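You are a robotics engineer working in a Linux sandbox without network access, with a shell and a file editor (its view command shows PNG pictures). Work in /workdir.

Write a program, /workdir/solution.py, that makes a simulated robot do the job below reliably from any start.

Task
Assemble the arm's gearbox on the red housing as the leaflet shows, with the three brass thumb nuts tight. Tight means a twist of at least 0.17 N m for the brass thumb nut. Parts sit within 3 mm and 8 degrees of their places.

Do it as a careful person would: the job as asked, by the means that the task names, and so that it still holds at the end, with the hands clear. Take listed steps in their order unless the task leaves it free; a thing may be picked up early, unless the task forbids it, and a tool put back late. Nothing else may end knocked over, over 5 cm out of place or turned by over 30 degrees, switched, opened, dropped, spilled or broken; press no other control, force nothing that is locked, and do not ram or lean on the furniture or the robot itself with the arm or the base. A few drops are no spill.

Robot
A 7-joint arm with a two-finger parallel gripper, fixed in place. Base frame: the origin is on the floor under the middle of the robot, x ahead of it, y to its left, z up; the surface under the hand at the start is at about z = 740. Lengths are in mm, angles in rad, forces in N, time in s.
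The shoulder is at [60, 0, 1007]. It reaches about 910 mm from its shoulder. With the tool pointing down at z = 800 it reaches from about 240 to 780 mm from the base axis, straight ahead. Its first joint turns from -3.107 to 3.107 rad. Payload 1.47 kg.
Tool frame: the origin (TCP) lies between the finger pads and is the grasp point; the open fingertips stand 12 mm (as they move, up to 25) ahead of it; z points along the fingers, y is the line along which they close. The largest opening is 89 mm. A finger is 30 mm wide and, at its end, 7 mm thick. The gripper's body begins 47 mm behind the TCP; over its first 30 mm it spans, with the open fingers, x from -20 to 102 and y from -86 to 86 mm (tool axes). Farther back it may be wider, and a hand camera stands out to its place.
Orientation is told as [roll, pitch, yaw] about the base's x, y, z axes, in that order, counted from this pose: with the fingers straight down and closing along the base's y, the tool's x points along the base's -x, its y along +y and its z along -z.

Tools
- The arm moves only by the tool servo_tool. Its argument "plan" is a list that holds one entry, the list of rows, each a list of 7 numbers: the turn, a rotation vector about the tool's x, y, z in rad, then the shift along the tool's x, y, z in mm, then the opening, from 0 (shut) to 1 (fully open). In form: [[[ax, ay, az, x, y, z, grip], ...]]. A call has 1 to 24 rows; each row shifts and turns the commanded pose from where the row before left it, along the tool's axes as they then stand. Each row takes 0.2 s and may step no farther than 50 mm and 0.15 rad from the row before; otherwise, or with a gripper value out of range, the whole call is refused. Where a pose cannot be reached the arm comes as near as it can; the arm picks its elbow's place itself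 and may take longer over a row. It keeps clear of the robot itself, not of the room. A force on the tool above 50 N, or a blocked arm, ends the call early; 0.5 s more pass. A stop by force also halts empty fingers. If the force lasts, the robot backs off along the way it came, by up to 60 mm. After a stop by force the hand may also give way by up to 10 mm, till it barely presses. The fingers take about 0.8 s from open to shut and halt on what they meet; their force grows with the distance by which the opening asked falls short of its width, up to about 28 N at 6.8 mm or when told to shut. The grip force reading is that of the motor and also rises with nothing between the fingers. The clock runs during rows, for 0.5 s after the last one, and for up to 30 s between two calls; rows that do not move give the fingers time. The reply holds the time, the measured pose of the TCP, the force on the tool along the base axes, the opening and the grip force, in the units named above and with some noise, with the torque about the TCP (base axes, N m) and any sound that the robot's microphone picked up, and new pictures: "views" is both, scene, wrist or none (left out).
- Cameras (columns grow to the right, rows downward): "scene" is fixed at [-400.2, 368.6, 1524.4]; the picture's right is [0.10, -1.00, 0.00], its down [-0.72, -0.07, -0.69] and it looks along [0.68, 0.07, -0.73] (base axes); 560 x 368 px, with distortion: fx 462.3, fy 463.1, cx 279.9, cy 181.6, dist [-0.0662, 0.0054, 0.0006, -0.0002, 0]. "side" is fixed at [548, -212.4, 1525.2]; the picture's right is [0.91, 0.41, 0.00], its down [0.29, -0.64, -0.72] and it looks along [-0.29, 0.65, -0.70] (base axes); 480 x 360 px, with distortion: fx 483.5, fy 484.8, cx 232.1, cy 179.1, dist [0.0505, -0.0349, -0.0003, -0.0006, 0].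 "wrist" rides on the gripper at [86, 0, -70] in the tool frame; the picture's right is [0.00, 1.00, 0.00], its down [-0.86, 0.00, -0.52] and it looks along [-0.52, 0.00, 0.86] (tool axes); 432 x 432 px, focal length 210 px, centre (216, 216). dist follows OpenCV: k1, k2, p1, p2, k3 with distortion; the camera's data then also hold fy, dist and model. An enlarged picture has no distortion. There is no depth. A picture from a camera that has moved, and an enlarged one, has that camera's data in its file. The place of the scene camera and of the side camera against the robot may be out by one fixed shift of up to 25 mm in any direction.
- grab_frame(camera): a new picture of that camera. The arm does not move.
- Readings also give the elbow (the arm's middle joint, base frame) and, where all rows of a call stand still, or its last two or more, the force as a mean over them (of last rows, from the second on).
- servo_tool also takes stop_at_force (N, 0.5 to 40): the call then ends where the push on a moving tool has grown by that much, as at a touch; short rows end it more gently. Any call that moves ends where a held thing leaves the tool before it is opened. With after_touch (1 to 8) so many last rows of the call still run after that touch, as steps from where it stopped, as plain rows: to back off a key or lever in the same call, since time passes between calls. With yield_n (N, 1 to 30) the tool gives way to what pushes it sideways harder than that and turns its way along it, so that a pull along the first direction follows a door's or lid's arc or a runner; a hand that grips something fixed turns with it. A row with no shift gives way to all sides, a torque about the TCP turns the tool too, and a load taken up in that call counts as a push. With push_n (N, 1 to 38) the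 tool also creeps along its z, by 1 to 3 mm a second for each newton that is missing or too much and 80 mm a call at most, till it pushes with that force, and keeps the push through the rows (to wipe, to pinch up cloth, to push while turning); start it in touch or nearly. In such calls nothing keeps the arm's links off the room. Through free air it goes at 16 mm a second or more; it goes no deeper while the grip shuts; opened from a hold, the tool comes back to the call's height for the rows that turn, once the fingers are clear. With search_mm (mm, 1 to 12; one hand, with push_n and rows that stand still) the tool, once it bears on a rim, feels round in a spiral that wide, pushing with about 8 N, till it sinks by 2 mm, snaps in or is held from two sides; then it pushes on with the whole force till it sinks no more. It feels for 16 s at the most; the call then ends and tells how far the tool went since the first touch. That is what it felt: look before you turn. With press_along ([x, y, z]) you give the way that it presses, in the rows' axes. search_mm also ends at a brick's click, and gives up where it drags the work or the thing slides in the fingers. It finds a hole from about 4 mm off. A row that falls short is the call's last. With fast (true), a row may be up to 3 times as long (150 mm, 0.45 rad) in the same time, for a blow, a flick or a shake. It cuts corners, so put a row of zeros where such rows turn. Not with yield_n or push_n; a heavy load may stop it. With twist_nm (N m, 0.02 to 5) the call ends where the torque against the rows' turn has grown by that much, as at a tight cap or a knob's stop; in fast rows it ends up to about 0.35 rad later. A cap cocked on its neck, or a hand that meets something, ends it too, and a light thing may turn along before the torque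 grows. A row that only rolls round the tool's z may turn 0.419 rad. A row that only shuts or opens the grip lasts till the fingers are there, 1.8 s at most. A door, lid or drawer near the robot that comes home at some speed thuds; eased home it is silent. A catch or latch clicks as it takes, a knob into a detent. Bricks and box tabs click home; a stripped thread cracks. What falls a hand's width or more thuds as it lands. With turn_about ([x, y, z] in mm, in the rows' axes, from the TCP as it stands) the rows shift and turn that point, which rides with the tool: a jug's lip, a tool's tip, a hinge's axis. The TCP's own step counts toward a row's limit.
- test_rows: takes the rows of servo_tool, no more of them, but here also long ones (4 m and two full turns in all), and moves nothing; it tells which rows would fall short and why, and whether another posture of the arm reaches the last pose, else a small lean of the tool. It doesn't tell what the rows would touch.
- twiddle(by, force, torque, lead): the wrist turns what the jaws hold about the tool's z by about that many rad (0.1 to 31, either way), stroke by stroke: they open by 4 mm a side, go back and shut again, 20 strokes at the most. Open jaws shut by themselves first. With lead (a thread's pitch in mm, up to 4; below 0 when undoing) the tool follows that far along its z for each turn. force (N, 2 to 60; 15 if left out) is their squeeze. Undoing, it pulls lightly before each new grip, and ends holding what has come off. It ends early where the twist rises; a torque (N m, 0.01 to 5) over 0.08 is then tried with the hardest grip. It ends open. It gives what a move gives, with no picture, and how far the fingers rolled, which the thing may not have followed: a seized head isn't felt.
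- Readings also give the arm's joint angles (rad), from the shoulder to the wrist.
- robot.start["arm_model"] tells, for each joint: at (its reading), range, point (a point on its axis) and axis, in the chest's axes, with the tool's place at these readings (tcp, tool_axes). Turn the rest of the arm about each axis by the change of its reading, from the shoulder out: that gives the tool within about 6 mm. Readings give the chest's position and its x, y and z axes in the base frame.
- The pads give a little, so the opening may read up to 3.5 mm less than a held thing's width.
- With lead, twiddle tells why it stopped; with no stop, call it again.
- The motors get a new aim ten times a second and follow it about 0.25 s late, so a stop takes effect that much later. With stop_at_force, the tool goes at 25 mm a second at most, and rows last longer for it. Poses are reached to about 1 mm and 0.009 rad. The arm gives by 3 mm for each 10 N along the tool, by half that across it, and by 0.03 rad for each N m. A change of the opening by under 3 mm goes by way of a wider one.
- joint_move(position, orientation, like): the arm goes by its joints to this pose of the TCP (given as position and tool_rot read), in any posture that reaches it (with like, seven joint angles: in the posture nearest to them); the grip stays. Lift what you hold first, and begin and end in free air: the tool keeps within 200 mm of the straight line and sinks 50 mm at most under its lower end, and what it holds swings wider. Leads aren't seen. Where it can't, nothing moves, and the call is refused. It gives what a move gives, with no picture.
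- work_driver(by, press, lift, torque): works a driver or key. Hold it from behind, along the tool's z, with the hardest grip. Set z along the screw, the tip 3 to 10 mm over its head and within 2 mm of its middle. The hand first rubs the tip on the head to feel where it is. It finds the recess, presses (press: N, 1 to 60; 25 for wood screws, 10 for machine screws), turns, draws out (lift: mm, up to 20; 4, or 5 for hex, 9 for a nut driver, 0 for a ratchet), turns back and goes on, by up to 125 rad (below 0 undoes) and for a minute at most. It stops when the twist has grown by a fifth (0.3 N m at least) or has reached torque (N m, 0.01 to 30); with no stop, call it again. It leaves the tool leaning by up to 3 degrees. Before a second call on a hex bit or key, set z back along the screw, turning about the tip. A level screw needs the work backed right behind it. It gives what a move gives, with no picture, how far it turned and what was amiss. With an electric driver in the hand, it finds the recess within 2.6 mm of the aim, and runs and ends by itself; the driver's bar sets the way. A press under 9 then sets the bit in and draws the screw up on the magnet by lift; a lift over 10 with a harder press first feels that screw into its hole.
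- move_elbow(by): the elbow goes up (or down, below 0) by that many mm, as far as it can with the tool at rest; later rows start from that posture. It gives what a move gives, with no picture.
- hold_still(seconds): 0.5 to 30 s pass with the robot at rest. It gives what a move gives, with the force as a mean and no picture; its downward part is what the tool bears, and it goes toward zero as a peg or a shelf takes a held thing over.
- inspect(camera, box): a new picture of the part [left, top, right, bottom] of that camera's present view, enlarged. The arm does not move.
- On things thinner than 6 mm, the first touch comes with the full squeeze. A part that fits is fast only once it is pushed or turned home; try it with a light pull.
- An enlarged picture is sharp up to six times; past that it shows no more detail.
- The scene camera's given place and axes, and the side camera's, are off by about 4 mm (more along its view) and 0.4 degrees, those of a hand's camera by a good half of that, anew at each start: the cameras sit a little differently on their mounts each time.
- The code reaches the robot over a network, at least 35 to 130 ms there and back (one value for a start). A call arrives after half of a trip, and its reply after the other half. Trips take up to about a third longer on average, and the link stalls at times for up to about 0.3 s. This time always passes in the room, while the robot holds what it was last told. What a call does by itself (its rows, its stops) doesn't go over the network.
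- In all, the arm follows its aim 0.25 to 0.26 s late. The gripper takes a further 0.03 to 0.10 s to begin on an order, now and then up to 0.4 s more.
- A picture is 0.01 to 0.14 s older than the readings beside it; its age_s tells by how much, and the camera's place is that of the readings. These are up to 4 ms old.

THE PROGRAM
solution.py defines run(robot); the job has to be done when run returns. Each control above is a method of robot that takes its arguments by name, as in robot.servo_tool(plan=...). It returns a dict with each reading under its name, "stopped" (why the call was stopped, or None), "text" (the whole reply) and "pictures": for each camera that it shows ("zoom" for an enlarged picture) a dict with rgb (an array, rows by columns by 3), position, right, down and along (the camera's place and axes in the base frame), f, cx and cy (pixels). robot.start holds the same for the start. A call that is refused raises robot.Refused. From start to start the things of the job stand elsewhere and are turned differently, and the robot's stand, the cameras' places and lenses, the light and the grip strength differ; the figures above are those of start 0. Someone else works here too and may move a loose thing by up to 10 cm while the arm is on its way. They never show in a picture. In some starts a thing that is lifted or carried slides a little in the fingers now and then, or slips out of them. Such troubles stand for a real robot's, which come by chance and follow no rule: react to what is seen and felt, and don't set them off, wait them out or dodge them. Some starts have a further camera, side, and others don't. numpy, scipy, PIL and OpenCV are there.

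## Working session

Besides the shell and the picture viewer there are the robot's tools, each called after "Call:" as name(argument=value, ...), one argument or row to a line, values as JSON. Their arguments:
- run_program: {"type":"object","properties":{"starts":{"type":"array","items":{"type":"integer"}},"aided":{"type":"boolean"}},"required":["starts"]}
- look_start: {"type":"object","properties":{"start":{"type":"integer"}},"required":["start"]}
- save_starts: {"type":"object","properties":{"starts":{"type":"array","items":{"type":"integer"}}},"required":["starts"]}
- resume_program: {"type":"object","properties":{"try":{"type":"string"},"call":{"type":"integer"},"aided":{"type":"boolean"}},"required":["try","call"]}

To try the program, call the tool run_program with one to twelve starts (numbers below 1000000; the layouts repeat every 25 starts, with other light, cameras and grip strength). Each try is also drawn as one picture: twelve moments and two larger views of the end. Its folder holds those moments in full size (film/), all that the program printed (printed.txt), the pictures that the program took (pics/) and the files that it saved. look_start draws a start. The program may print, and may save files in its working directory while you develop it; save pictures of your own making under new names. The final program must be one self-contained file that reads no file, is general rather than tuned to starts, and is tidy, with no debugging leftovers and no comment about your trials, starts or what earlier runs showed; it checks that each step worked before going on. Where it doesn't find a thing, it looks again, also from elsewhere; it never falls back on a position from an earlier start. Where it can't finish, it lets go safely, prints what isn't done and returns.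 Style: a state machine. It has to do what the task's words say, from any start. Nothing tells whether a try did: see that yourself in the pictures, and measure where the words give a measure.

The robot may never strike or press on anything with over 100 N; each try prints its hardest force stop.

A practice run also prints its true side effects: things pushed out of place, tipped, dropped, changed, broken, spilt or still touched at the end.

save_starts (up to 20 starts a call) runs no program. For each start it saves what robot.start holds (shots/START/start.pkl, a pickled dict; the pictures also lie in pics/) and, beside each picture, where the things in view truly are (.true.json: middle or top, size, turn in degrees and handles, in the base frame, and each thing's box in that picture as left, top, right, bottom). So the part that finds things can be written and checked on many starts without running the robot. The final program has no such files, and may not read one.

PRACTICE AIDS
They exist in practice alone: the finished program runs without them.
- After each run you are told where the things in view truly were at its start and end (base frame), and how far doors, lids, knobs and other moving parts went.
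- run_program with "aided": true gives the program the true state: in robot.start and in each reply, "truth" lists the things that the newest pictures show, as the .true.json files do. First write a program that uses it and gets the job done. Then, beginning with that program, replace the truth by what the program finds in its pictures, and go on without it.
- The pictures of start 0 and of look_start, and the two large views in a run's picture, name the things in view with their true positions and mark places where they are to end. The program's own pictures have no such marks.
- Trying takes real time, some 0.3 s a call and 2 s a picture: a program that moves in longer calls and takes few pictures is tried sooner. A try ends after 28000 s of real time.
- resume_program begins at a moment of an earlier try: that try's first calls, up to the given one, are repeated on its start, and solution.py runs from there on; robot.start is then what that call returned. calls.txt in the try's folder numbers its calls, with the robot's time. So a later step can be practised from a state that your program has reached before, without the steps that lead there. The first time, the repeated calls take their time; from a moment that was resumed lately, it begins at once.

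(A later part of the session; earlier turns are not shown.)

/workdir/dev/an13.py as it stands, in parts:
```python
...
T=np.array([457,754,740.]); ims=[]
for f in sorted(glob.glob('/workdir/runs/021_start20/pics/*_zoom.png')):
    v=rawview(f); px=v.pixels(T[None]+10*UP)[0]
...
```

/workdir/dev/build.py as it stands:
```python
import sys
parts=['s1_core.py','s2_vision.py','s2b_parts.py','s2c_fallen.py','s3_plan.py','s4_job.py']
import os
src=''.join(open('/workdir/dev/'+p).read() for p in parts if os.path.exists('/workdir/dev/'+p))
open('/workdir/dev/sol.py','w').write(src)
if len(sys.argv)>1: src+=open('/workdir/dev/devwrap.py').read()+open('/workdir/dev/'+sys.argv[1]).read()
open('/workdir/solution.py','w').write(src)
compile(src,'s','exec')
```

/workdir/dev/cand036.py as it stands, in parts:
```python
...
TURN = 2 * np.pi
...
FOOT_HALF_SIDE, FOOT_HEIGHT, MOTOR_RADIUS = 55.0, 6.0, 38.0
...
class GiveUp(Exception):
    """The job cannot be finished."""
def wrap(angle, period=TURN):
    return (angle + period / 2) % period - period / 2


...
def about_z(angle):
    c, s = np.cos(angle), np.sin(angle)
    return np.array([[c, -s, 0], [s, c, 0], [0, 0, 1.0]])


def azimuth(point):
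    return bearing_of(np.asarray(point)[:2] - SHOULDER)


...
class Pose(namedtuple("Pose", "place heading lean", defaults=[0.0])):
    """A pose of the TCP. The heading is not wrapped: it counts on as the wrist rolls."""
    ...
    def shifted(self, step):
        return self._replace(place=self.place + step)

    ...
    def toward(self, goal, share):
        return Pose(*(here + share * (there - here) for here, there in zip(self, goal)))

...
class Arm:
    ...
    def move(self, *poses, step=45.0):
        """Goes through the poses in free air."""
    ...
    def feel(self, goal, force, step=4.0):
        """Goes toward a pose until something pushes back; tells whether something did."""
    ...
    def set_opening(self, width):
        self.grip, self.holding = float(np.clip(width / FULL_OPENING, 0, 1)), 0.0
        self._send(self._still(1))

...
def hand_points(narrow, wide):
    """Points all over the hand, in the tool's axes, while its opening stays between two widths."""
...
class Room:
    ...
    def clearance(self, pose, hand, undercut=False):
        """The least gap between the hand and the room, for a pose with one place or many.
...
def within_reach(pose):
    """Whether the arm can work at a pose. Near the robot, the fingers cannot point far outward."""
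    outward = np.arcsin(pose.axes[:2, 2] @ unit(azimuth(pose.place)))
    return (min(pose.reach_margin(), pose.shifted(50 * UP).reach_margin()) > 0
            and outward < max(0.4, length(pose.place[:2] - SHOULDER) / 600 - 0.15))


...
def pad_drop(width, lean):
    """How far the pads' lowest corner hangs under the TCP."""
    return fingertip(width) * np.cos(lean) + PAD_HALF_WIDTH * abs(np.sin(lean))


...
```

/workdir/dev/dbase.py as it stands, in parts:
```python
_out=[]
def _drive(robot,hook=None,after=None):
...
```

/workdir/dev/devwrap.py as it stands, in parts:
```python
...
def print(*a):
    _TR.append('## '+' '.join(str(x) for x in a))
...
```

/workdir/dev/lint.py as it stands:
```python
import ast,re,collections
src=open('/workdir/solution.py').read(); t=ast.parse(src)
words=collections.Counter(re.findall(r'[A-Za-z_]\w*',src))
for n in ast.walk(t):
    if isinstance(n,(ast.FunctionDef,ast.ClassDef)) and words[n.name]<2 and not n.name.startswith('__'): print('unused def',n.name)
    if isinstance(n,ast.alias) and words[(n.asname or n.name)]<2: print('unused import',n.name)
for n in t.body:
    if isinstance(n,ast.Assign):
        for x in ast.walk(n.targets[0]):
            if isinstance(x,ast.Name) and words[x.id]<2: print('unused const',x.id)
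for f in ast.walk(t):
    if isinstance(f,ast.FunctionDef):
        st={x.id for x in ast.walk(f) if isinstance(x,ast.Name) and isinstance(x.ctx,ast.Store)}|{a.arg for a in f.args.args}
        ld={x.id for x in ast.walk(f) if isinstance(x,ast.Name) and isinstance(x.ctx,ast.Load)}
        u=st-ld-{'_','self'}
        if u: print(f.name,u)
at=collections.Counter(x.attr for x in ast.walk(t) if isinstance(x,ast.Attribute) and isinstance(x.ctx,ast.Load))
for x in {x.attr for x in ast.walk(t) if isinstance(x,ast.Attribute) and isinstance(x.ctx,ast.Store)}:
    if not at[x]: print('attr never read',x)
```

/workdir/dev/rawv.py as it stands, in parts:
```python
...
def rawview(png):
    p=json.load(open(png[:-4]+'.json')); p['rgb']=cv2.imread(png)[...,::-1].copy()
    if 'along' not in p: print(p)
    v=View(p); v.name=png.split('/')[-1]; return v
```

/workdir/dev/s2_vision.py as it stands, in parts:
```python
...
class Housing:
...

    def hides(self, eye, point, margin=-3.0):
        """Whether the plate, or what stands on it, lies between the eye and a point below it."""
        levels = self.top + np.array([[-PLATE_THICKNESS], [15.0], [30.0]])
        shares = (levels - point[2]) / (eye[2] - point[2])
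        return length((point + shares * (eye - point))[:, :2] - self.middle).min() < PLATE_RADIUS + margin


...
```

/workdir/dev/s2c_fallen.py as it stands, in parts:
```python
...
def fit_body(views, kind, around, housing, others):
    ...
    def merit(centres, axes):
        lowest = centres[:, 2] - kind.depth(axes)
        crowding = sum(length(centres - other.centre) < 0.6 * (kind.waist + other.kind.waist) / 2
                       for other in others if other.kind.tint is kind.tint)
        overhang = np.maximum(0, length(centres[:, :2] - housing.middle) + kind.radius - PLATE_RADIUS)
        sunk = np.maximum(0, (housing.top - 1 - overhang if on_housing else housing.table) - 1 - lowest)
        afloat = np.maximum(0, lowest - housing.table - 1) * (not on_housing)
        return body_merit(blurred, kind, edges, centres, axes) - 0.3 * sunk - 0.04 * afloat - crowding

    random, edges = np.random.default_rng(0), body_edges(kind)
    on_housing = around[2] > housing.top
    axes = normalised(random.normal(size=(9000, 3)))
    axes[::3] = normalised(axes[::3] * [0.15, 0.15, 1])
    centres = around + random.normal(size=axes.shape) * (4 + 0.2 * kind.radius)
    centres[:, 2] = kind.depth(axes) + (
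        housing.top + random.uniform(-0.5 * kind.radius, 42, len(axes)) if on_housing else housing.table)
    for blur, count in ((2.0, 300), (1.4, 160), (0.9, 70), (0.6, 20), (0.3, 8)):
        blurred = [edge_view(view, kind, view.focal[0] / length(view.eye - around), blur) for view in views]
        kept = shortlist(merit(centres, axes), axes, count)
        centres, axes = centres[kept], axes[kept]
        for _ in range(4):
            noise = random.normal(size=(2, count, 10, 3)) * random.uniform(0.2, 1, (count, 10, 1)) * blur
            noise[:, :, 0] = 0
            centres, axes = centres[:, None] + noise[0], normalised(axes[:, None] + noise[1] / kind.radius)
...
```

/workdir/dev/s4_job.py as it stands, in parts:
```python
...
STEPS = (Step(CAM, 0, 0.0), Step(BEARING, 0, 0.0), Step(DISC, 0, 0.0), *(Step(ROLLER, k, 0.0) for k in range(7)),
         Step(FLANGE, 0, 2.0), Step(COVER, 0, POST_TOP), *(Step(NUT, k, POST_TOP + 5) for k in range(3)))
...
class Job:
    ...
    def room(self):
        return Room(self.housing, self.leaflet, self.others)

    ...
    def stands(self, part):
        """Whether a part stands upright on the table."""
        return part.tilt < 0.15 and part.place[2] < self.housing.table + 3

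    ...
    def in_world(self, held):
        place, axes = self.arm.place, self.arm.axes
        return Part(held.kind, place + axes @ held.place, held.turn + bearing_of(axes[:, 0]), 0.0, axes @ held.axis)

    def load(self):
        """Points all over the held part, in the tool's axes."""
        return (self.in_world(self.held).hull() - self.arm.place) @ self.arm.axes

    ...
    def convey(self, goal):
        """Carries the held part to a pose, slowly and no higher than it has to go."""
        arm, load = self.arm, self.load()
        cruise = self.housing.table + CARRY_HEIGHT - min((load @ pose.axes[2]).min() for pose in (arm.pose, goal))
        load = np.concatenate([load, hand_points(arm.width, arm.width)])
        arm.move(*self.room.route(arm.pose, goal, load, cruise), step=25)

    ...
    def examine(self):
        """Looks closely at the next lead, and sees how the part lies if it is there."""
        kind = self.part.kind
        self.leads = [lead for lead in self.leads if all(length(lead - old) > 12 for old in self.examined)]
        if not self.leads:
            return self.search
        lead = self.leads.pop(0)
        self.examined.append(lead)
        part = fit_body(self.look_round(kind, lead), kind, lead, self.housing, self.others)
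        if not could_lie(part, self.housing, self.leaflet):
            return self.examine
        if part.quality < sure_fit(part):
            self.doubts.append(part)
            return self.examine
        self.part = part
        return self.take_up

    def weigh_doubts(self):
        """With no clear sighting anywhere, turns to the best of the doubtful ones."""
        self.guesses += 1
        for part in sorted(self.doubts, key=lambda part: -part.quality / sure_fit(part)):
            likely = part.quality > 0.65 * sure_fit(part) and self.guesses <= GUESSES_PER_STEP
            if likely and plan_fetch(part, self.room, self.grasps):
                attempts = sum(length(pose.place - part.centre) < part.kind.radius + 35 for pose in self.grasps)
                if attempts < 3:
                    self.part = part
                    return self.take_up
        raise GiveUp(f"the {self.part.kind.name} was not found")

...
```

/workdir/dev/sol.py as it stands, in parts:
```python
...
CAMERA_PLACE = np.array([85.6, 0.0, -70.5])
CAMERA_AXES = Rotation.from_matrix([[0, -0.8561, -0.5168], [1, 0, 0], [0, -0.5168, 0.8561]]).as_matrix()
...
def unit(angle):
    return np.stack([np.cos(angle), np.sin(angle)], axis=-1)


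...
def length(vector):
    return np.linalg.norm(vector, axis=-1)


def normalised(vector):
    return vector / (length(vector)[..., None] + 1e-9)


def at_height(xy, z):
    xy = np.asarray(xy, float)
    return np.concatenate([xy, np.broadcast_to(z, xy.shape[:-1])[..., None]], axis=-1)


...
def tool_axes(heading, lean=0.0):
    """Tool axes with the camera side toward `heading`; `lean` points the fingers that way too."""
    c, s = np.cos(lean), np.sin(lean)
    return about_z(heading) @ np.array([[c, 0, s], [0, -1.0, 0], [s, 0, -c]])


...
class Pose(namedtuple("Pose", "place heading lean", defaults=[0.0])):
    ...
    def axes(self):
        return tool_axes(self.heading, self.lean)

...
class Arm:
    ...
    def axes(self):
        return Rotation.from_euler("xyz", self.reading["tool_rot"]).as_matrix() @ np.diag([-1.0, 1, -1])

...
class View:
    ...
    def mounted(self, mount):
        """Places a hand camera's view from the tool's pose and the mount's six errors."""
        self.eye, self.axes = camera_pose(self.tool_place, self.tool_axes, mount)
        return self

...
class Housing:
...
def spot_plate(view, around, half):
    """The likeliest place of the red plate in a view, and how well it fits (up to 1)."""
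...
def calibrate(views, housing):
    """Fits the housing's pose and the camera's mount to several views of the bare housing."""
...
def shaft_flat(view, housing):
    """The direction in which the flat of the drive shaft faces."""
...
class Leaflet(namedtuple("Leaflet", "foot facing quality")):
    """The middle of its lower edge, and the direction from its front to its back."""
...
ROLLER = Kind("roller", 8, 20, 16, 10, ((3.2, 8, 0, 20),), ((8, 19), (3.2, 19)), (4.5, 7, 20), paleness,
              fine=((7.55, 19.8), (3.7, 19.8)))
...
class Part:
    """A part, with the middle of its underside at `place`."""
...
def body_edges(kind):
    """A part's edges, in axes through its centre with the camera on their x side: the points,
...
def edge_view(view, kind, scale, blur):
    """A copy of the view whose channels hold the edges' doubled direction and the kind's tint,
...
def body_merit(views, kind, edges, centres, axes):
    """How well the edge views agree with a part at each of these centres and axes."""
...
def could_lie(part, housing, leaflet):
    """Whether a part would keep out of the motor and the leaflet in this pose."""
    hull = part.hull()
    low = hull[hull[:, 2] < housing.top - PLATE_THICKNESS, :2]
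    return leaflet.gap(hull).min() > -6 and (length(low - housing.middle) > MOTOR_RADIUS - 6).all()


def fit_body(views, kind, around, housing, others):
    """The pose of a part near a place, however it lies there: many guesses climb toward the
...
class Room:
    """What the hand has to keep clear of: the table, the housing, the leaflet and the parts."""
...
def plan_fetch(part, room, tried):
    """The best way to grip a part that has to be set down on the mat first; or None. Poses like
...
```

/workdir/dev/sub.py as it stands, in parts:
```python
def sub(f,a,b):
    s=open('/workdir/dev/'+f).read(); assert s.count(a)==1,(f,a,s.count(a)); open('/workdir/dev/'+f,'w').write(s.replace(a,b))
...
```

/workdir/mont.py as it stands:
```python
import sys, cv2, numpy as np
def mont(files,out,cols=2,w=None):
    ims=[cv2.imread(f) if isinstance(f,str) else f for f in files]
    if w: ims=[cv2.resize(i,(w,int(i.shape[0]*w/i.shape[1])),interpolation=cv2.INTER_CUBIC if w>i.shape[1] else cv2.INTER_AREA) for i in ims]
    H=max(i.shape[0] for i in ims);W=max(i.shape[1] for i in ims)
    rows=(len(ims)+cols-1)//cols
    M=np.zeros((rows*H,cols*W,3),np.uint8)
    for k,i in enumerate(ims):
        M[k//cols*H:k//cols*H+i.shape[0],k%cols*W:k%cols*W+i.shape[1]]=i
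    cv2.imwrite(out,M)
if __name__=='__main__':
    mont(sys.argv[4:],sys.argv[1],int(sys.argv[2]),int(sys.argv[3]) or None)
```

View /workdir/tmp2.png

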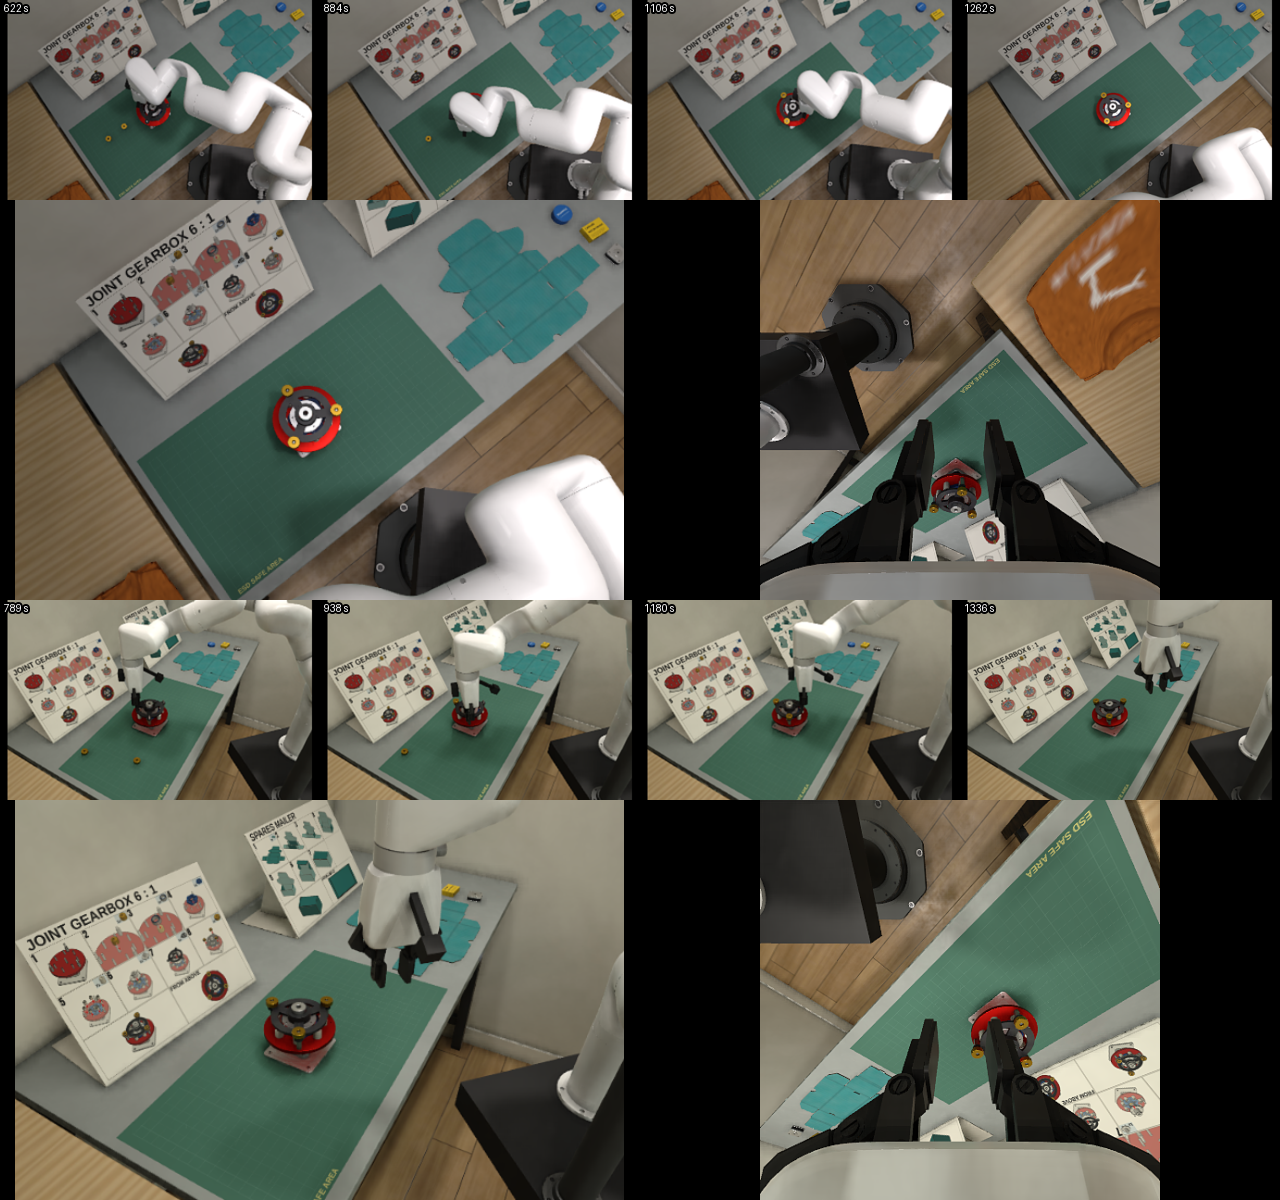

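View /workdir/tmp.png

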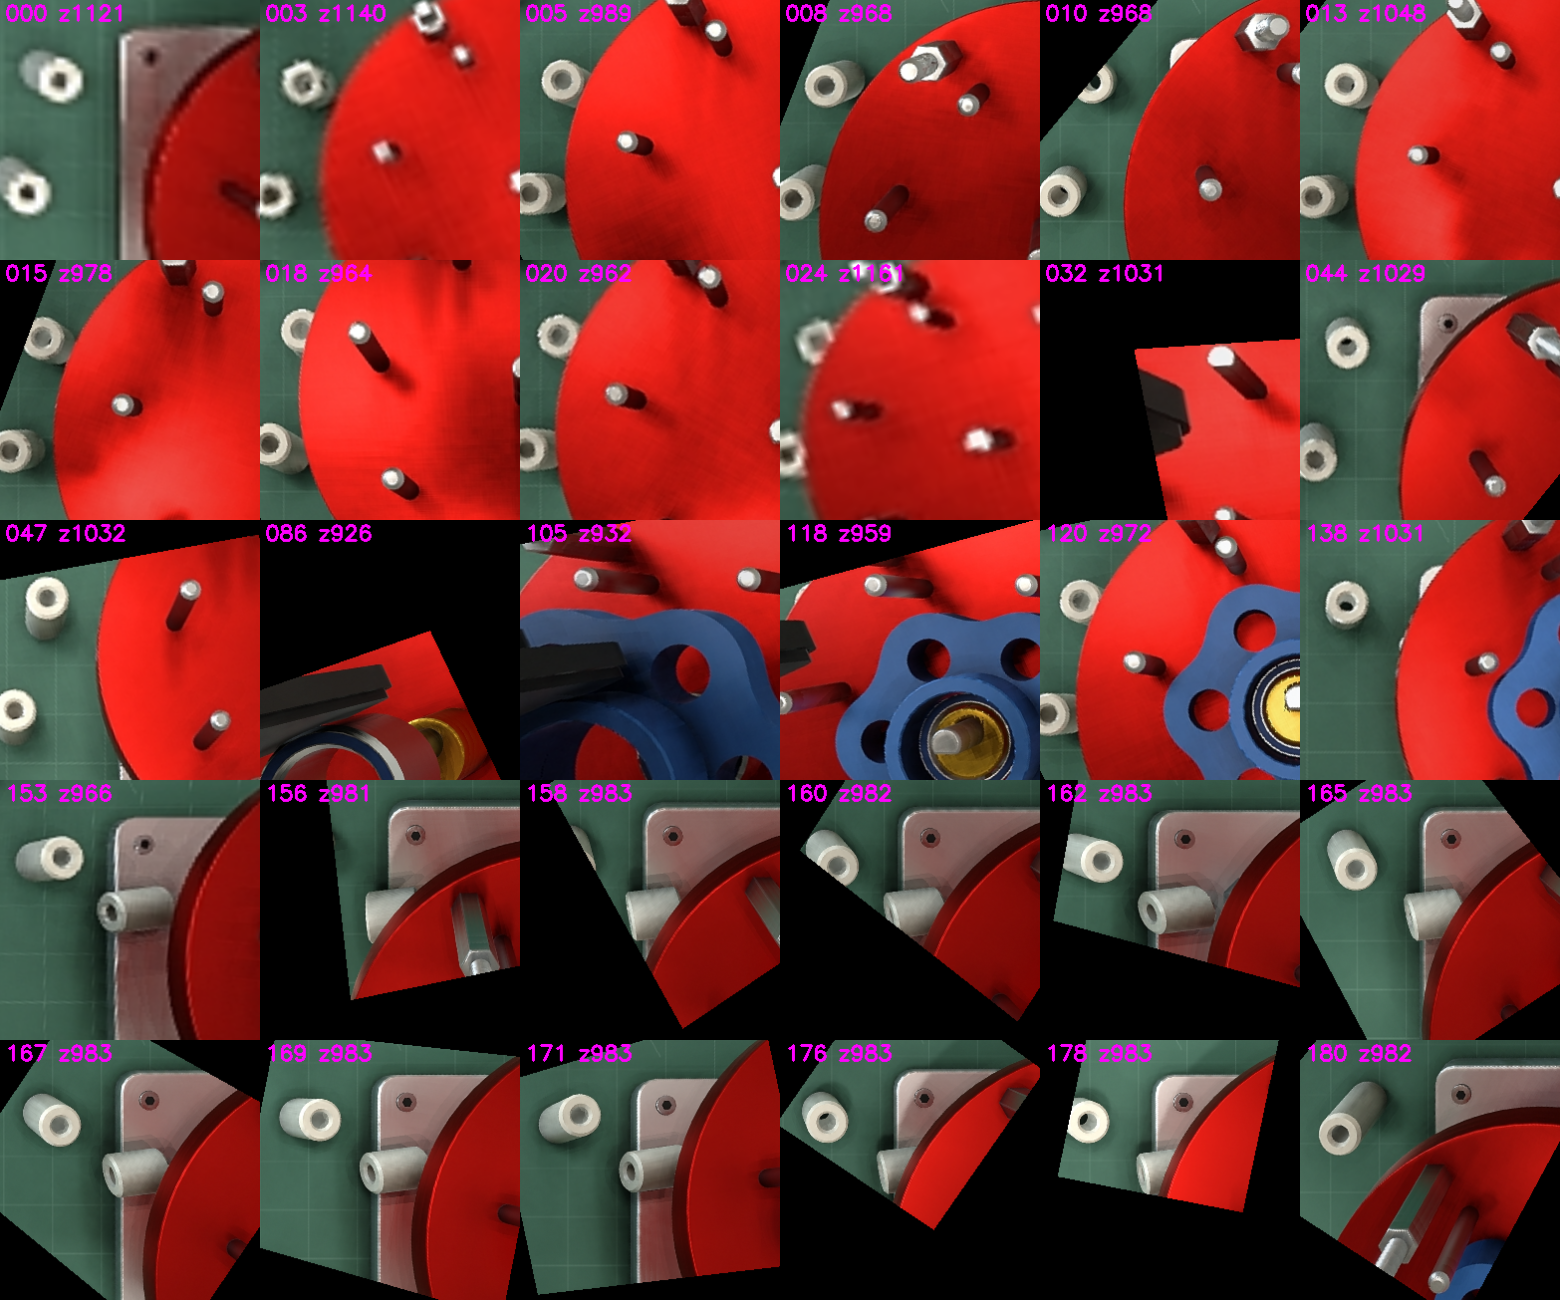

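```bash
cd /workdir/dev && cat rawv.py; cat dbase.py; cat d5x.py; cat d2.py | tail -8; ls ../runs/037_start156/pics | grep png | tr '\n' ' ' | sed 's/_zoom.png//g'
```

```text
import json,glob,sys,numpy as np,cv2
sys.path.insert(0,'/workdir')
from mont import mont
from sol import *
np.set_printoptions(precision=2,suppress=True,linewidth=200)
def rawview(png):
    p=json.load(open(png[:-4]+'.json')); p['rgb']=cv2.imread(png)[...,::-1].copy()
    if 'along' not in p: print(p)
    v=View(p); v.name=png.split('/')[-1]; return v
_out=[]
def _drive(robot,hook=None,after=None):
    rec=_Rec(robot); job=Job(rec); _JOB.append(job); ex={}
    orig=job.advance
    def advance(state):
        rec.tag=state.__name__+' '+(job.part.kind.name if job.part else '')
        _TR.append('==== '+rec.tag); n=len(_TR)
        if hook: state=hook(job,rec,state) or state
        nxt=orig(state)
        if nxt==job.recover: _out.append('|'+state.__name__+' '+_TR[-1][3:32])
        if state==job.weigh_doubts: _out.append("DOUBT")
        if state==job.take_up: _out.append(f"{job.part.kind.name}:t{job.part.tilt:.1f},z{job.part.centre[2]-job.housing.table:.0f},d{length(job.part.centre[:2]-job.housing.middle):.0f}")
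        return nxt
    job.advance=advance
    try:
        job.run()
        if job.todo: _print([l for l in _TR if 'Not done' in l][0][:90])
        elif after: after(job,rec)
    except Exception as e:
        print(rec.tag,_tb.format_exc()[-900:]); _print('FAIL',rec.tag,_tb.format_exc()[-300:])
    finally:
        h=job.housing; ex.update(middle=h.middle,top=h.top,angle=h.angle,mount=job.mount,outward=job.outward,flat=job.flat,leaflet=tuple(job.leaflet),
            loose=[(p.kind.name,p.place,p.turn) for p in job.loose],fitted=[(p.kind.name,p.place,p.turn) for p in job.fitted])
        _finish(ex); _print(' '.join(_out)[-1100:].replace('it slipped out of the fin','SLIP').replace('it is not where it','moved'))
_P=0.55
def _hook(job,rec,state):
    arm=job.arm
    if not hasattr(job,'_rng'):
        job._rng=np.random.default_rng(int(rec.start['pictures']['scene']['rgb'].sum())%100000); job._drop=False; orig=arm._send
        job.todo=[STEPS[i] for i in (0,1,2,3,5,7,10,11,12)]
        job.missing=lambda kind: sum(p.kind is kind for p in job.loose+job.fitted)<sum(s.kind is kind for s in STEPS)
        for st in STEPS[-3:]: st.seat=34.0
        def send(rows,**o):
            if job._drop and len(rows)>4:
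                job._drop=False; k=job._rng.integers(len(rows)//3,len(rows)); rows=[list(r) for r in rows[:k+2]]
                for r in rows[k:]: r[6]=(arm.width+14)/89
                arm.holding=0; orig(rows,**o); arm.set_opening(0); raise Setback('drop')
            return orig(rows,**o)
        arm._send=send
    job._drop=state==job.carry and job._rng.random()<(0.6 if job.step.kind in(ROLLER,FLANGE) else 0.4) and len(job.failures)<3
    if state==job.tighten: job.twisted=True; return job.release
def run(robot): _drive(robot,_hook)
        elif after: after(job,rec)
    except Exception as e:
        print(rec.tag,_tb.format_exc()[-900:]); _print('FAIL',rec.tag,_tb.format_exc()[-300:])
    finally:
        h=job.housing; ex.update(middle=h.middle,top=h.top,angle=h.angle,mount=job.mount,outward=job.outward,flat=job.flat,leaflet=tuple(job.leaflet),
            loose=[(p.kind.name,p.place,p.turn) for p in job.loose],fitted=[(p.kind.name,p.place,p.turn) for p in job.fitted])
        _finish(ex); _print(' '.join(_out)[-1100:].replace('it slipped out of the fin','SLIP').replace('it is not where it','moved'))
def run(robot): _drive(robot)
000_scene.png 000_side.png 000_wrist.png 003_wrist.png 005 008 010 013 015 018 020 021 024_wrist.png 026 029 032 036 038 042 044 047 051 054 062 067 070 071 074 078 086 091 094 098 105 118 120 121 124 128 138 143 145 149 151 153 156 158 160 162 165 167 169 171 176 178 180 182 186 188 190 192 195 197 200 203 205 207 209 211 215 217 219 221 223 226 228 230 232 234 236 239 241 243 245 247 250 252 254 256 258 260 263 265 268 270 273 275 279 281 283 285 289 291 293 295 297 299 301 304 306 308 310 312 314 317 319 321 323 325 327 329 332 336 338 340 342 345 349 353 357 359 361 363 366 368 370 373 375 
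```

```bash
cd /workdir/dev && cat > an47.py <<'E'
from rawv import *
import sol,time
d='/workdir/runs/037_start156/pics/'
V=lambda ns:[rawview(d+f'{n:03d}_zoom.png') for n in ns]
print(open(d+'156_zoom.json').read())
H=Housing(np.array([478.,200.3]),798.,-np.pi/2)
others=[Part(ROLLER,np.array([x,y,740.])) for x,y in ((366,281),(324,323),(563,258),(331,364),(393,238),(396,504))]
L=Leaflet(np.array([700,251,740.]),0.0,1)
for ns in ((156,158,160,162),(165,167,169,171),(176,178,180,182),(186,188,190,192)):
    vs=V(ns)
    # where do the views centre?
    A=np.zeros((3,3));b=np.zeros(3)
    for v in vs:
        r=normalised(at_height((np.array([216,216.])-v.centre)/v.focal,1.0)@v.axes.T); M=np.eye(3)-np.outer(r,r); A+=M;b+=M@v.eye
    lead=np.linalg.solve(A,b)
    l=lead.copy(); l[2]=750 if lead[2]<790 else lead[2]
    p=fit_body(vs,ROLLER,l,H,others)
    g=plan_fetch(p,Room(H,L,others),[])
    print(ns,lead,'->',p.centre,np.array(p.axis),round(p.quality,2),could_lie(p,H,L),g)
E
OMP_NUM_THREADS=1 python3 an47.py; cat ../runs/037_start161/calls.txt | sed -n 60,130p | awk '{printf "%s:%s:%s ",$1,$2,$4}'; grep -v -E "^[0-9]+ [0-9.]+ s [a-z_]+$" ../runs/037_start161/calls.txt | head
```

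```text
{"position": [421.8, 385.2, 981.1], "right": [0.9804, 0.1966, -0.0038], "down": [0.1699, -0.8374, 0.5195], "along": [0.099, -0.51, -0.8544], "f": 1260.4, "cx": 216.0, "cy": 222.0, "age_s": 0.1}
(156, 158, 160, 162) [448.5  247.18 748.07] -> [432.61 245.74 749.91] [-0.02 -0.98  0.18] 0.58 True None
(165, 167, 169, 171) [424.18 221.   747.58] -> [433.73 233.94 751.94] [ 0.85 -0.12  0.51] 0.81 True None
(176, 178, 180, 182) [427.55 245.15 747.9 ] -> [433.22 244.83 748.  ] [-0.01 -1.    0.02] 0.48 True None
(186, 188, 190, 192) [481.87 136.14 699.94] -> [485.   149.05 751.62] [0.04 0.83 0.56] 0.04 True Grasp(pose=Pose(place=array([487.5 , 132.39, 771.04]), heading=np.float64(1.7201050832066929), lean=0.95), width=np.float64(18.990157465250043), opening=26, rest_lean=np.float64(0.95), slanting=np.True_)
60:105.0:servo_tool 61:107.7:joint_move 62:107.8:inspect 63:108.0:inspect 64:109.2:servo_tool 65:112.1:servo_tool 66:113.1:servo_tool 67:114.9:joint_move 68:115.0:inspect 69:117.8:servo_tool 70:119.4:servo_tool 71:119.6:inspect 72:122.2:servo_tool 73:123.5:servo_tool 74:125.1:servo_tool 75:127.8:servo_tool 76:129.5:hold_still 77:131.6:servo_tool 78:133.2:servo_tool 79:135.3:servo_tool 80:135.4:inspect 81:139.6:servo_tool 82:139.8:inspect 83:143.1:servo_tool 84:143.2:inspect 85:145.2:servo_tool 86:145.4:inspect 87:148.7:servo_tool 88:148.8:inspect 89:153.5:servo_tool 90:156.7:servo_tool 91:156.9:inspect 92:158.7:servo_tool 93:160.3:servo_tool 94:160.4:inspect 95:163.1:servo_tool 96:164.4:servo_tool 97:166.0:servo_tool 98:171.0:servo_tool 99:171.1:inspect 100:174.4:servo_tool 101:175.9:servo_tool 102:177.9:servo_tool 103:178.1:inspect 104:179.2:servo_tool 105:181.4:servo_tool 106:182.5:servo_tool 107:182.6:inspect 108:184.4:servo_tool 109:186.0:servo_tool 110:186.2:inspect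 111:188.8:servo_tool 112:190.1:servo_tool 113:191.7:servo_tool 114:192.8:servo_tool 115:198.3:servo_tool 116:201.4:servo_tool 117:201.5:inspect 118:205.0:servo_tool 119:206.3:servo_tool 120:211.7:servo_tool 121:215.8:servo_tool 122:217.2:servo_tool 123:218.2:servo_tool 124:220.1:servo_tool 125:220.2:inspect 126:223.9:servo_tool 127:224.1:inspect 128:224.2:inspect 129:225.3:servo_tool 130:227.2:servo_tool 
```

```bash
cd /workdir/dev && cat > an48.py <<'E'
from rawv import *
import sol,time
d='/workdir/runs/037_start156/pics/'
V=lambda ns:[rawview(d+f'{n:03d}_zoom.png') for n in ns]
H=Housing(np.array([478.,200.3]),798.,-np.pi/2)
others=[Part(ROLLER,np.array([x,y,740.])) for x,y in ((366,281),(324,323),(563,258),(331,364),(393,238),(396,504))]
L=Leaflet(np.array([700,251,740.]),0.0,1)
ax=at_height(unit(np.radians(8)),0.0); c=np.array([425,218,754.])
rng=np.random.default_rng(0)
for ns in ((156,158,160,162),(165,167,169,171),(165,),(167,),(169,),(171,),(162,)):
    vs=V(ns); b=[edge_view(v,ROLLER,v.focal[0]/length(v.eye-c),.3) for v in vs]
    C=c+rng.normal(size=(20000,3))*1.5; A=normalised(ax+rng.normal(size=(20000,3))*.04)
    m=body_merit(b,ROLLER,body_edges(ROLLER),C,A); k=m.argmax(); print(ns,m[k],C[k],A[k],[v.eye for v in vs][:1])
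p=Part(ROLLER,c-10*ax,0,0,tuple(ax))
t=time.time();print(plan_fetch(p,Room(H,L,others),[]),time.time()-t)
print(plan_fetch(p,Room(H,L,others[:4]),[]))
E
OMP_NUM_THREADS=1 python3 an48.py; cat devwrap.py
```

```text
(156, 158, 160, 162) 0.7479470337582204 [425.44 218.28 756.4 ] [ 1.    0.09 -0.03] [array([421.8, 385.2, 981.1])]
(165, 167, 169, 171) 0.8682597610350411 [426.64 218.39 755.94] [ 0.99  0.15 -0.  ] [array([347.4, 338. , 982.8])]
(165,) 1.0184610517548363 [426.76 216.37 754.07] [0.98 0.17 0.05] [array([347.4, 338. , 982.8])]
(167,) 1.1647868106654775 [429.23 216.18 751.76] [ 0.99  0.1  -0.02] [array([308. , 299.7, 982.9])]
(169,) 1.3495185929957092 [427.6  218.06 754.18] [ 0.99  0.13 -0.  ] [array([287.7, 248.5, 983. ])]
(171,) 1.0726448239044952 [427.98 218.8  753.82] [0.99 0.15 0.03] [array([286.2, 193.5, 982.9])]
(162,) 1.3930462273893434 [426.85 218.55 755.34] [0.99 0.12 0.  ] [array([262.1, 281.4, 983. ])]
Grasp(pose=Pose(place=array([408.33, 222.3 , 770.72]), heading=np.float64(-0.25226223531219083), lean=0.8), width=np.float64(22.425720273928356), opening=29, rest_lean=np.float64(0.8), slanting=np.True_) 12.178964853286743
Grasp(pose=Pose(place=array([403.53, 223.54, 771.36]), heading=np.float64(-0.25226223531219083), lean=0.8), width=np.float64(22.425720273928356), opening=35, rest_lean=np.float64(0.8), slanting=np.True_)


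# ================= development only
import pickle as _pk, traceback as _tb, time as _tm
_LOG=[]
class _Rec:
    def __init__(s,robot): s._r=robot; s.start=robot.start; s.Refused=robot.Refused; s.last=robot.start; s.n=0; s.tag=''
    def __getattr__(s,name):
        f=getattr(s._r,name)
        def g(**k):
            s.n+=1
            r=f(**k)
            if 'position' in r: s.last=r
            if 'truth' in r: s.truth=r['truth']
            e=dict(n=s.n,name=name,tag=s.tag,args=k,reply={a:b for a,b in r.items()},state={a:b for a,b in s.last.items() if a not in('pictures','truth','arm_model')})
            if r.get('pictures'):
                e['reply']['pictures']={c:{**p,'rgb':cv2.imencode('.png',p['rgb'])[1]} for c,p in r['pictures'].items()}
                if _JOB: e['mount']=_JOB[0].mount.copy()
            _LOG.append(e)
            if 'position' in r:
                o={a:b for a,b in k.items() if a!='plan'}
                extra=[l for l in r['text'].split('\n') if not l.startswith(('time_s','position','tool_rot','wrist_force','torque:','grip_width','finger_force','joint angles','elbow','chest','joints allow'))]
                _TR.append(f"{s.n} {r['time_s']} {name[:5]} {len(k['plan'][0]) if 'plan' in k else ''} {o or ''} p{r['position']} r{r['tool_rot']} F{r['wrist_force']} T{r['torque']} w{r['grip_width']}/{r['finger_force']} j3={r['joint angles'][2]} j7={r['joint angles'][6]} {' | '.join(extra)}")
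            else: _TR.append(f"{s.n} {name} {k} {s.tag}")
            return r
        return g
_TR=[]; _JOB=[]
_print=print
def print(*a):
    _TR.append('## '+' '.join(str(x) for x in a))
np.set_printoptions(precision=2,suppress=True,linewidth=200)
def _finish(extra=None):
    open('trace.txt','w').write('\n'.join(_TR)+'\n'); _pk.dump(dict(log=_LOG,extra=extra),open('log.pkl','wb'))
```

View /workdir/runs/037_start161/film.png

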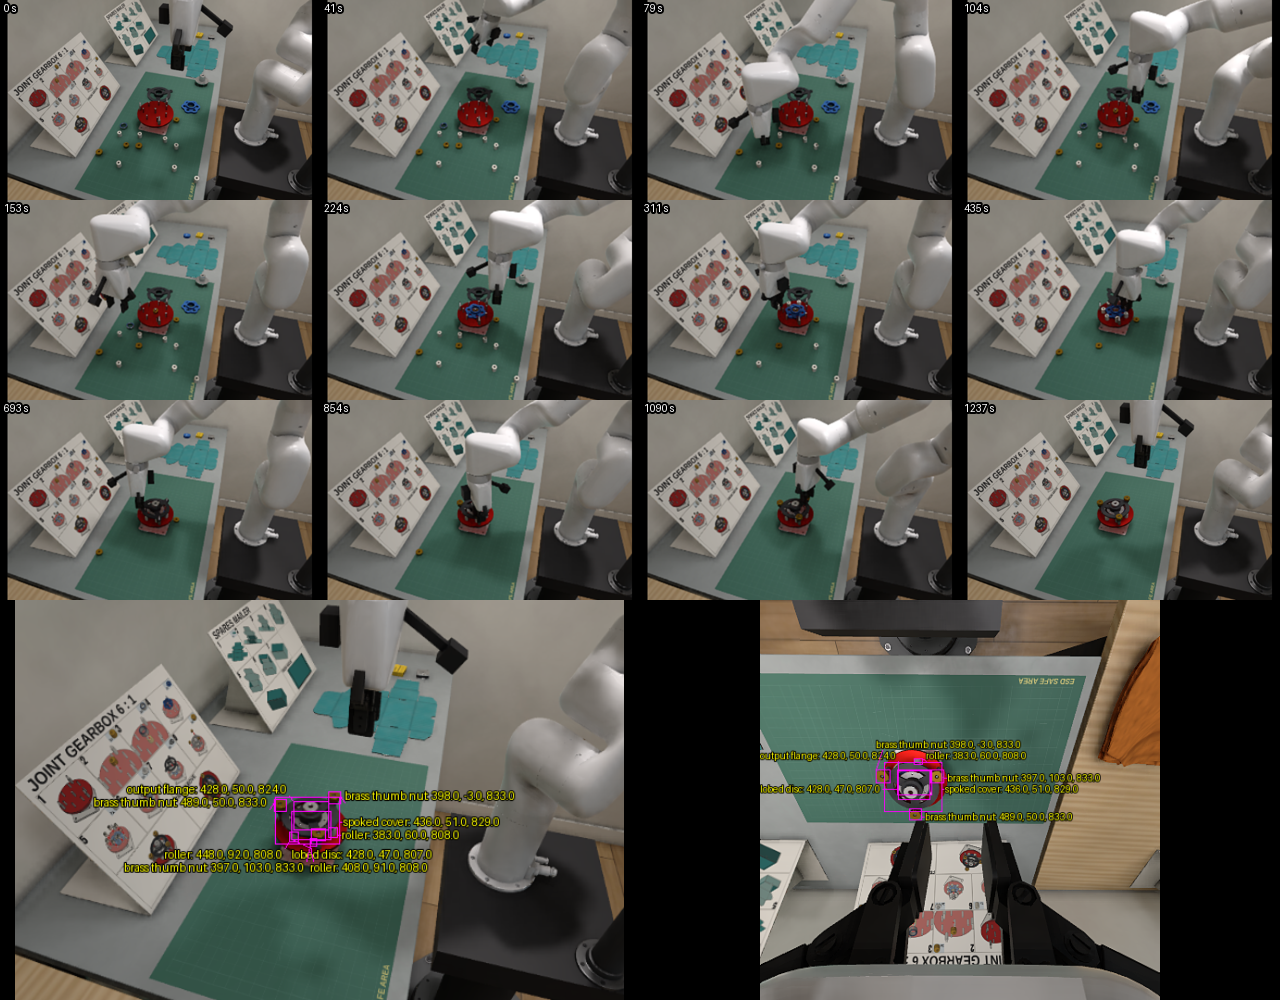

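```bash
cd /workdir/dev && cat > calv.py <<'E'
# calibrated views of a clean run, from its saved pictures
from rawv import *
import sol
class Run:
    def __init__(s,name):
        s.d=f'/workdir/runs/{name}/pics/'
        s.files=sorted([f for f in glob.glob(s.d+'*.png') if 'zoom' in f or 'wrist' in f],key=lambda p:int(p.split('/')[-1].split('_')[0]))
        s.num={int(f.split('/')[-1].split('_')[0]):f for f in s.files}; s.mount=np.zeros(6)
        w=[n for n,f in s.num.items() if 'wrist' in f]
        z0=min(n for n,f in s.num.items() if 'zoom' in f); a=max(n for n in w if n<z0); b=min(n for n in w if n>z0)
        cal=[n for n in s.num if a<n<b][:-1]
        v=s.view(a); seen,_=spot_plate(v,v.eye[:2],400)
        s.H,s.mount=calibrate([s.view(n) for n in cal],Housing(seen,798.))
        s.flat=shaft_flat(s.view([n for n in s.num if a<n<b][-1]),s.H)
    def view(s,n):
        v=rawview(s.num[n]); U,_,Vt=np.linalg.svd(v.axes); v.tool_axes=U@Vt@CAMERA_AXES.T; v.tool_place=v.eye-v.tool_axes@CAMERA_PLACE
        return v.mounted(s.mount)
def centre_of(vs):
    A=np.zeros((3,3));b=np.zeros(3)
    for v in vs:
        r=normalised(at_height((np.array([216,216.])-v.centre)/v.focal,1.0)@v.axes.T); M=np.eye(3)-np.outer(r,r); A+=M;b+=M@v.eye
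    return np.linalg.solve(A,b)
E
cat > an47.py <<'E'
from calv import *
R=Run('037_start156'); H=R.H; print(H,R.mount)
off=np.r_[H.middle-[478,200.3],H.top-798]
others=[Part(ROLLER,np.array([x,y,740.])+off) for x,y in ((366,281),(324,323),(563,258),(331,364),(393,238),(396,504))]
L=Leaflet(np.array([700,251,740.]),0.0,1)
ax=at_height(unit(np.radians(8)),0.0); c=np.array([425,218,754.])+off; rng=np.random.default_rng(0)
for ns in ((156,158,160,162),(165,167,169,171),(176,178,180,182)):
    vs=[R.view(n) for n in ns]; l=centre_of(vs); l[2]=H.table+10
    p=fit_body(vs,ROLLER,l,H,others)
    print(ns,l-off,'->',p.centre-off,np.array(p.axis),round(p.quality,2),could_lie(p,H,L))
    b=[edge_view(v,ROLLER,v.focal[0]/length(v.eye-c),.3) for v in vs]
    C=c+rng.normal(size=(20000,3))*.7; A=normalised(ax+rng.normal(size=(20000,3))*.03)
    try:
        m=body_merit(b,ROLLER,body_edges(ROLLER),C,A); k=m.argmax(); print('   at truth',m[k],C[k]-off,A[k])
    except TypeError: pass
E
OMP_NUM_THREADS=1 python3 an47.py; nproc; cat ../runs/037_start161/calls.txt | sed -n 130,380p | awk '{printf "%s:%s ",$2,substr($4,1,1)}'
```

```text
Housing(middle=array([478.54, 199.77]), top=np.float64(798.1587180147233), angle=np.float64(4.711287919431314)) [ 1.04  0.14 -1.03  0.   -0.    0.  ]
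(156, 158, 160, 162) [447.24 247.21 750.  ] -> [430.59 246.08 749.79] [-0.01 -0.98  0.2 ] 0.56 True
   at truth 0.8097973408241769 [424.5  217.68 754.11] [0.99 0.14 0.04]
(165, 167, 169, 171) [423.32 220.72 750.  ] -> [432.17 232.73 751.  ] [ 0.85 -0.12  0.51] 0.78 True
   at truth 1.0374889698932028 [425.73 217.82 754.25] [0.99 0.12 0.02]
(176, 178, 180, 182) [427.47 246.61 750.  ] -> [431.32 245.76 750.84] [ 0.66 -0.68  0.33] 0.65 True
   at truth 0.2439296080363017 [425.12 218.37 754.77] [ 0.99  0.11 -0.04]
2
227.2:s 227.3:i 230.1:s 231.7:s 231.8:i 234.6:s 235.8:s 237.5:s 242.5:s 242.6:i 244.2:s 247.5:s 248.5:s 250.5:s 250.6:i 251.7:s 254.3:s 254.5:i 258.7:s 260.3:s 260.4:i 263.1:s 264.4:s 266.0:s 271.7:s 275.1:s 275.3:i 278.0:s 289.1:s 290.1:s 292.0:s 292.1:i 293.2:s 295.7:s 295.9:i 297.7:s 299.3:s 299.5:i 302.2:s 303.4:s 305.1:s 310.7:s 312.4:s 312.5:i 315.8:s 317.2:s 319.1:s 319.2:i 320.3:s 323.3:s 323.5:i 325.2:s 326.9:s 327.0:i 329.7:s 330.9:s 332.6:s 338.0:s 338.1:i 341.2:s 342.7:s 344.5:s 344.7:i 345.7:s 348.0:s 349.1:s 349.2:i 350.9:s 352.6:s 353.6:s 353.8:i 356.4:s 357.7:s 359.3:s 365.1:s 367.4:s 367.5:i 372.0:s 373.0:s 374.9:s 375.9:s 376.1:i 377.2:s 380.6:s 380.8:i 382.5:s 383.6:s 385.2:s 386.3:s 386.4:i 389.1:s 390.3:s 392.0:s 393.1:s 398.7:s 400.2:s 400.3:i 402.3:s 406.4:s 407.5:s 409.3:s 409.5:i 410.6:s 413.2:s 413.3:i 415.0:s 416.7:s 416.8:i 419.5:s 420.7:s 422.4:s 428.0:s 431.3:s 431.4:i 435.0:s 436.1:s 437.9:s 438.1:i 439.4:s 444.0:s 444.1:i 445.9:s 447.5:s 447.6:i 450.7:s 451.9:s 453.6:s 459.1:s 461.2:s 461.3:i 464.6:s 466.0:s 467.7:s 467.8:i 469.5:s 469.7:i 470.9:s 473.0:s 473.1:i 474.9:s 476.6:s 476.7:i 479.4:s 481.1:s 482.8:s 488.3:s 489.2:s 489.4:i 492.8:s 494.3:s 496.1:s 496.3:i 498.1:s 498.2:i 498.4:i 499.4:s 501.3:s 501.4:i 503.2:s 504.8:s 504.9:i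 507.6:s 508.9:s 510.5:s 516.1:s 517.1:s 517.2:i 519.1:s 521.7:s 581.0:t 648.9:t 670.7:t 682.1:t 693.2:t 715.9:t 726.9:t 728.3:s 729.9:s 730.1:i 731.1:s 733.6:s 734.6:s 734.8:i 739.9:s 745.3:s 746.2:s 747.2:s 748.7:j 750.4:s 750.5:i 753.2:s 754.4:s 756.3:s 759.8:s 762.7:s 763.9:s 765.6:s 766.9:s 772.4:s 773.8:s 774.0:i 776.8:s 778.5:s 778.6:i 781.2:s 782.5:s 784.1:s 789.7:s 792.3:s 792.5:i 794.8:s 854.3:t 922.5:t 942.7:t 954.4:t 965.5:t 976.9:t 1000.2:t 1001.6:s 1003.2:s 1003.4:i 1004.4:s 1008.1:s 1008.2:i 1010.1:s 1011.8:s 1011.9:i 1014.6:s 1015.9:s 1017.5:s 1023.1:s 1025.8:s 1025.9:i 1028.2:s 1089.8:t 1166.0:t 1177.4:t 1188.7:t 1211.5:t 1222.8:t 1224.2:s 1225.8:s 1226.0:i 1231.4:s 1236.8:s 
```

```bash
cd /workdir/dev && cat sub.py && cat > edit32.py <<'E'
from sub import *
sub('s2_vision.py','''    def hides(self, eye, point, margin=-3.0):''','''    def ground(self, points, margin=0.0):
        """The level of the table under each point, or that of the housing's square foot."""
        local = (points[..., :2] - self.middle) @ about_z(self.angle)[:2, :2]
        return self.table + FOOT_HEIGHT * (np.abs(local).max(axis=-1) < FOOT_HALF_SIDE + margin)

    def hides(self, eye, point, margin=-3.0):''')
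sub('s2c_fallen.py','''        sunk = np.maximum(0, (housing.top - 1 - overhang if on_housing else housing.table) - 1 - lowest)
        afloat = np.maximum(0, lowest - housing.table - 1) * (not on_housing)
''','''        sunk = np.maximum(0, (housing.top - 1 - overhang if on_housing else housing.ground(centres, -3)) - 1 - lowest)
        afloat = np.maximum(0, lowest - housing.ground(centres, 3) - 1) * (not on_housing)
''')
sub('s2c_fallen.py','''len(axes)) if on_housing else housing.table)''','''len(axes)) if on_housing else housing.ground(centres))''')
E
python3 edit32.py && python3 build.py && OMP_NUM_THREADS=1 python3 an47.py; python3 lint.py
```

```text
def sub(f,a,b):
    s=open('/workdir/dev/'+f).read(); assert s.count(a)==1,(f,a,s.count(a)); open('/workdir/dev/'+f,'w').write(s.replace(a,b))
def between(f,a,b,new):
    s=open('/workdir/dev/'+f).read(); i=s.index(a); j=s.index(b,i+1) if b else len(s); open('/workdir/dev/'+f,'w').write(s[:i]+new+s[j:])
Housing(middle=array([478.54, 199.77]), top=np.float64(798.1587180147233), angle=np.float64(4.711287919431314)) [ 1.04  0.14 -1.03  0.   -0.    0.  ]
(156, 158, 160, 162) [447.24 247.21 750.  ] -> [445.17 252.04 758.69] [ 0.37 -0.77  0.53] 0.46 True
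   at truth 0.8097973408241769 [424.5  217.68 754.11] [0.99 0.14 0.04]
(165, 167, 169, 171) [423.32 220.72 750.  ] -> [425.59 217.84 754.39] [0.99 0.13 0.01] 1.03 True
   at truth 1.0374889698932028 [425.73 217.82 754.25] [0.99 0.12 0.02]
(176, 178, 180, 182) [427.47 246.61 750.  ] -> [428.73 246.58 757.77] [ 0.65 -0.69  0.32] 0.64 True
   at truth 0.2439296080363017 [425.12 218.37 754.77] [ 0.99  0.11 -0.04]
```

```bash
cd /workdir/dev && cat > edit33.py <<'E'
from sub import *
sub('s4_job.py','''        """With no clear sighting anywhere, turns to the best of the doubtful ones."""''','''        """With no clear sighting anywhere, turns to the best of the doubtful ones. Failing that,
        other parts of the kind are fitted first, and the lost one is sought again after them."""''')
sub('s4_job.py','''                    return self.take_up
        raise GiveUp(f"the {self.part.kind.name} was not found")''','''                    return self.take_up
        if any(part.kind is self.part.kind and self.stands(part) for part in self.loose):
            return self.choose
        raise GiveUp(f"the {self.part.kind.name} was not found")''')
E
python3 edit33.py && python3 build.py && python3 lint.py && OMP_NUM_THREADS=1 python3 smoke.py | tail -4
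cat > d11x.py <<'E'
def _under(job):
    arm,H,held=job.arm,job.housing,job.held; hand=hand_points(round(arm.width),round(arm.width)+10); room=job.room; load=job.load()
    for _ in range(600):
        a=job._rng.uniform(0,TURN); r=job._rng.uniform(40+held.kind.radius,66); lean=job._rng.choice([.8,.95])
        hd=azimuth(H.middle)+wrap(a+np.pi+job._rng.uniform(-.3,.3)-azimuth(H.middle)); ax=tool_axes(hd,lean)
        c=at_height(H.middle+r*unit(a),0.0)
        if H.ground(c,-2)<H.table+1: continue
        z=H.table+6+max(-(load@ax[2]).min()+1.5,pad_drop(arm.width,lean)+2.5)
        p=Pose(c-ax@held.centre,hd,lean).at(z); out=p.shifted(at_height(45*unit(a),8.0)); up=out.shifted(at_height(20*unit(a),25.0))
        if all(within_reach(q) and room.clearance(q,hand,True)>1.5 for q in (p,p.toward(out,.5),out,up)): break
    else: _out.append('noplace'); return job.carry
    job.convey(up._replace(lean=0.0).shifted(at_height(25*unit(a),20.0))); arm.move(up.shifted(at_height(25*unit(a),20.0))); arm.move(up,out,step=15); arm.feel(p,8)
    job.part=job.in_world(held); _out.append(f'|PUT r{r:.0f} a{np.degrees(wrap(a-azimuth(H.middle))):.0f}'); print('PUT',job.part.centre)
    arm.set_opening(arm.width+10); arm.feel(out,10); arm.move(up,step=15); job._lost=True
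    return job.begin_search
def _hook(job,rec,state):
    if rec.n>750: raise GiveUp('cap')
    if state==job.survey and not hasattr(job,'_rng') and length(job.housing.middle-[428,50])>10:
        job._rng=np.random.default_rng(int(rec.start['pictures']['scene']['rgb'].sum())%100000); job._done=[]
        job.todo=[STEPS[i] for i in job._rng.permutation([3,6,12,0])]
        job.missing=lambda kind: sum(p.kind is kind for p in job.loose+job.fitted)<sum(s.kind is kind for s in STEPS)
        for st in STEPS[-3:]: st.seat=34.0
    if not hasattr(job,'_rng'): return None
    if state==job.carry and job.step not in job._done:
        job._done.append(job.step)
        def under(): return _under(job)
        return under
    if state==job.tighten: job.twisted=True; return job.release
def run(robot): _drive(robot,_hook)
E
cat dbase.py d11x.py > d11.py && python3 build.py d11.py
```

```text
insert release check_height -> check_turn
check_turn check_flange turn_flange release check_height check_turn -> check_flange
turn_flange release -> check_height
[0.87 1.   1.14]
```

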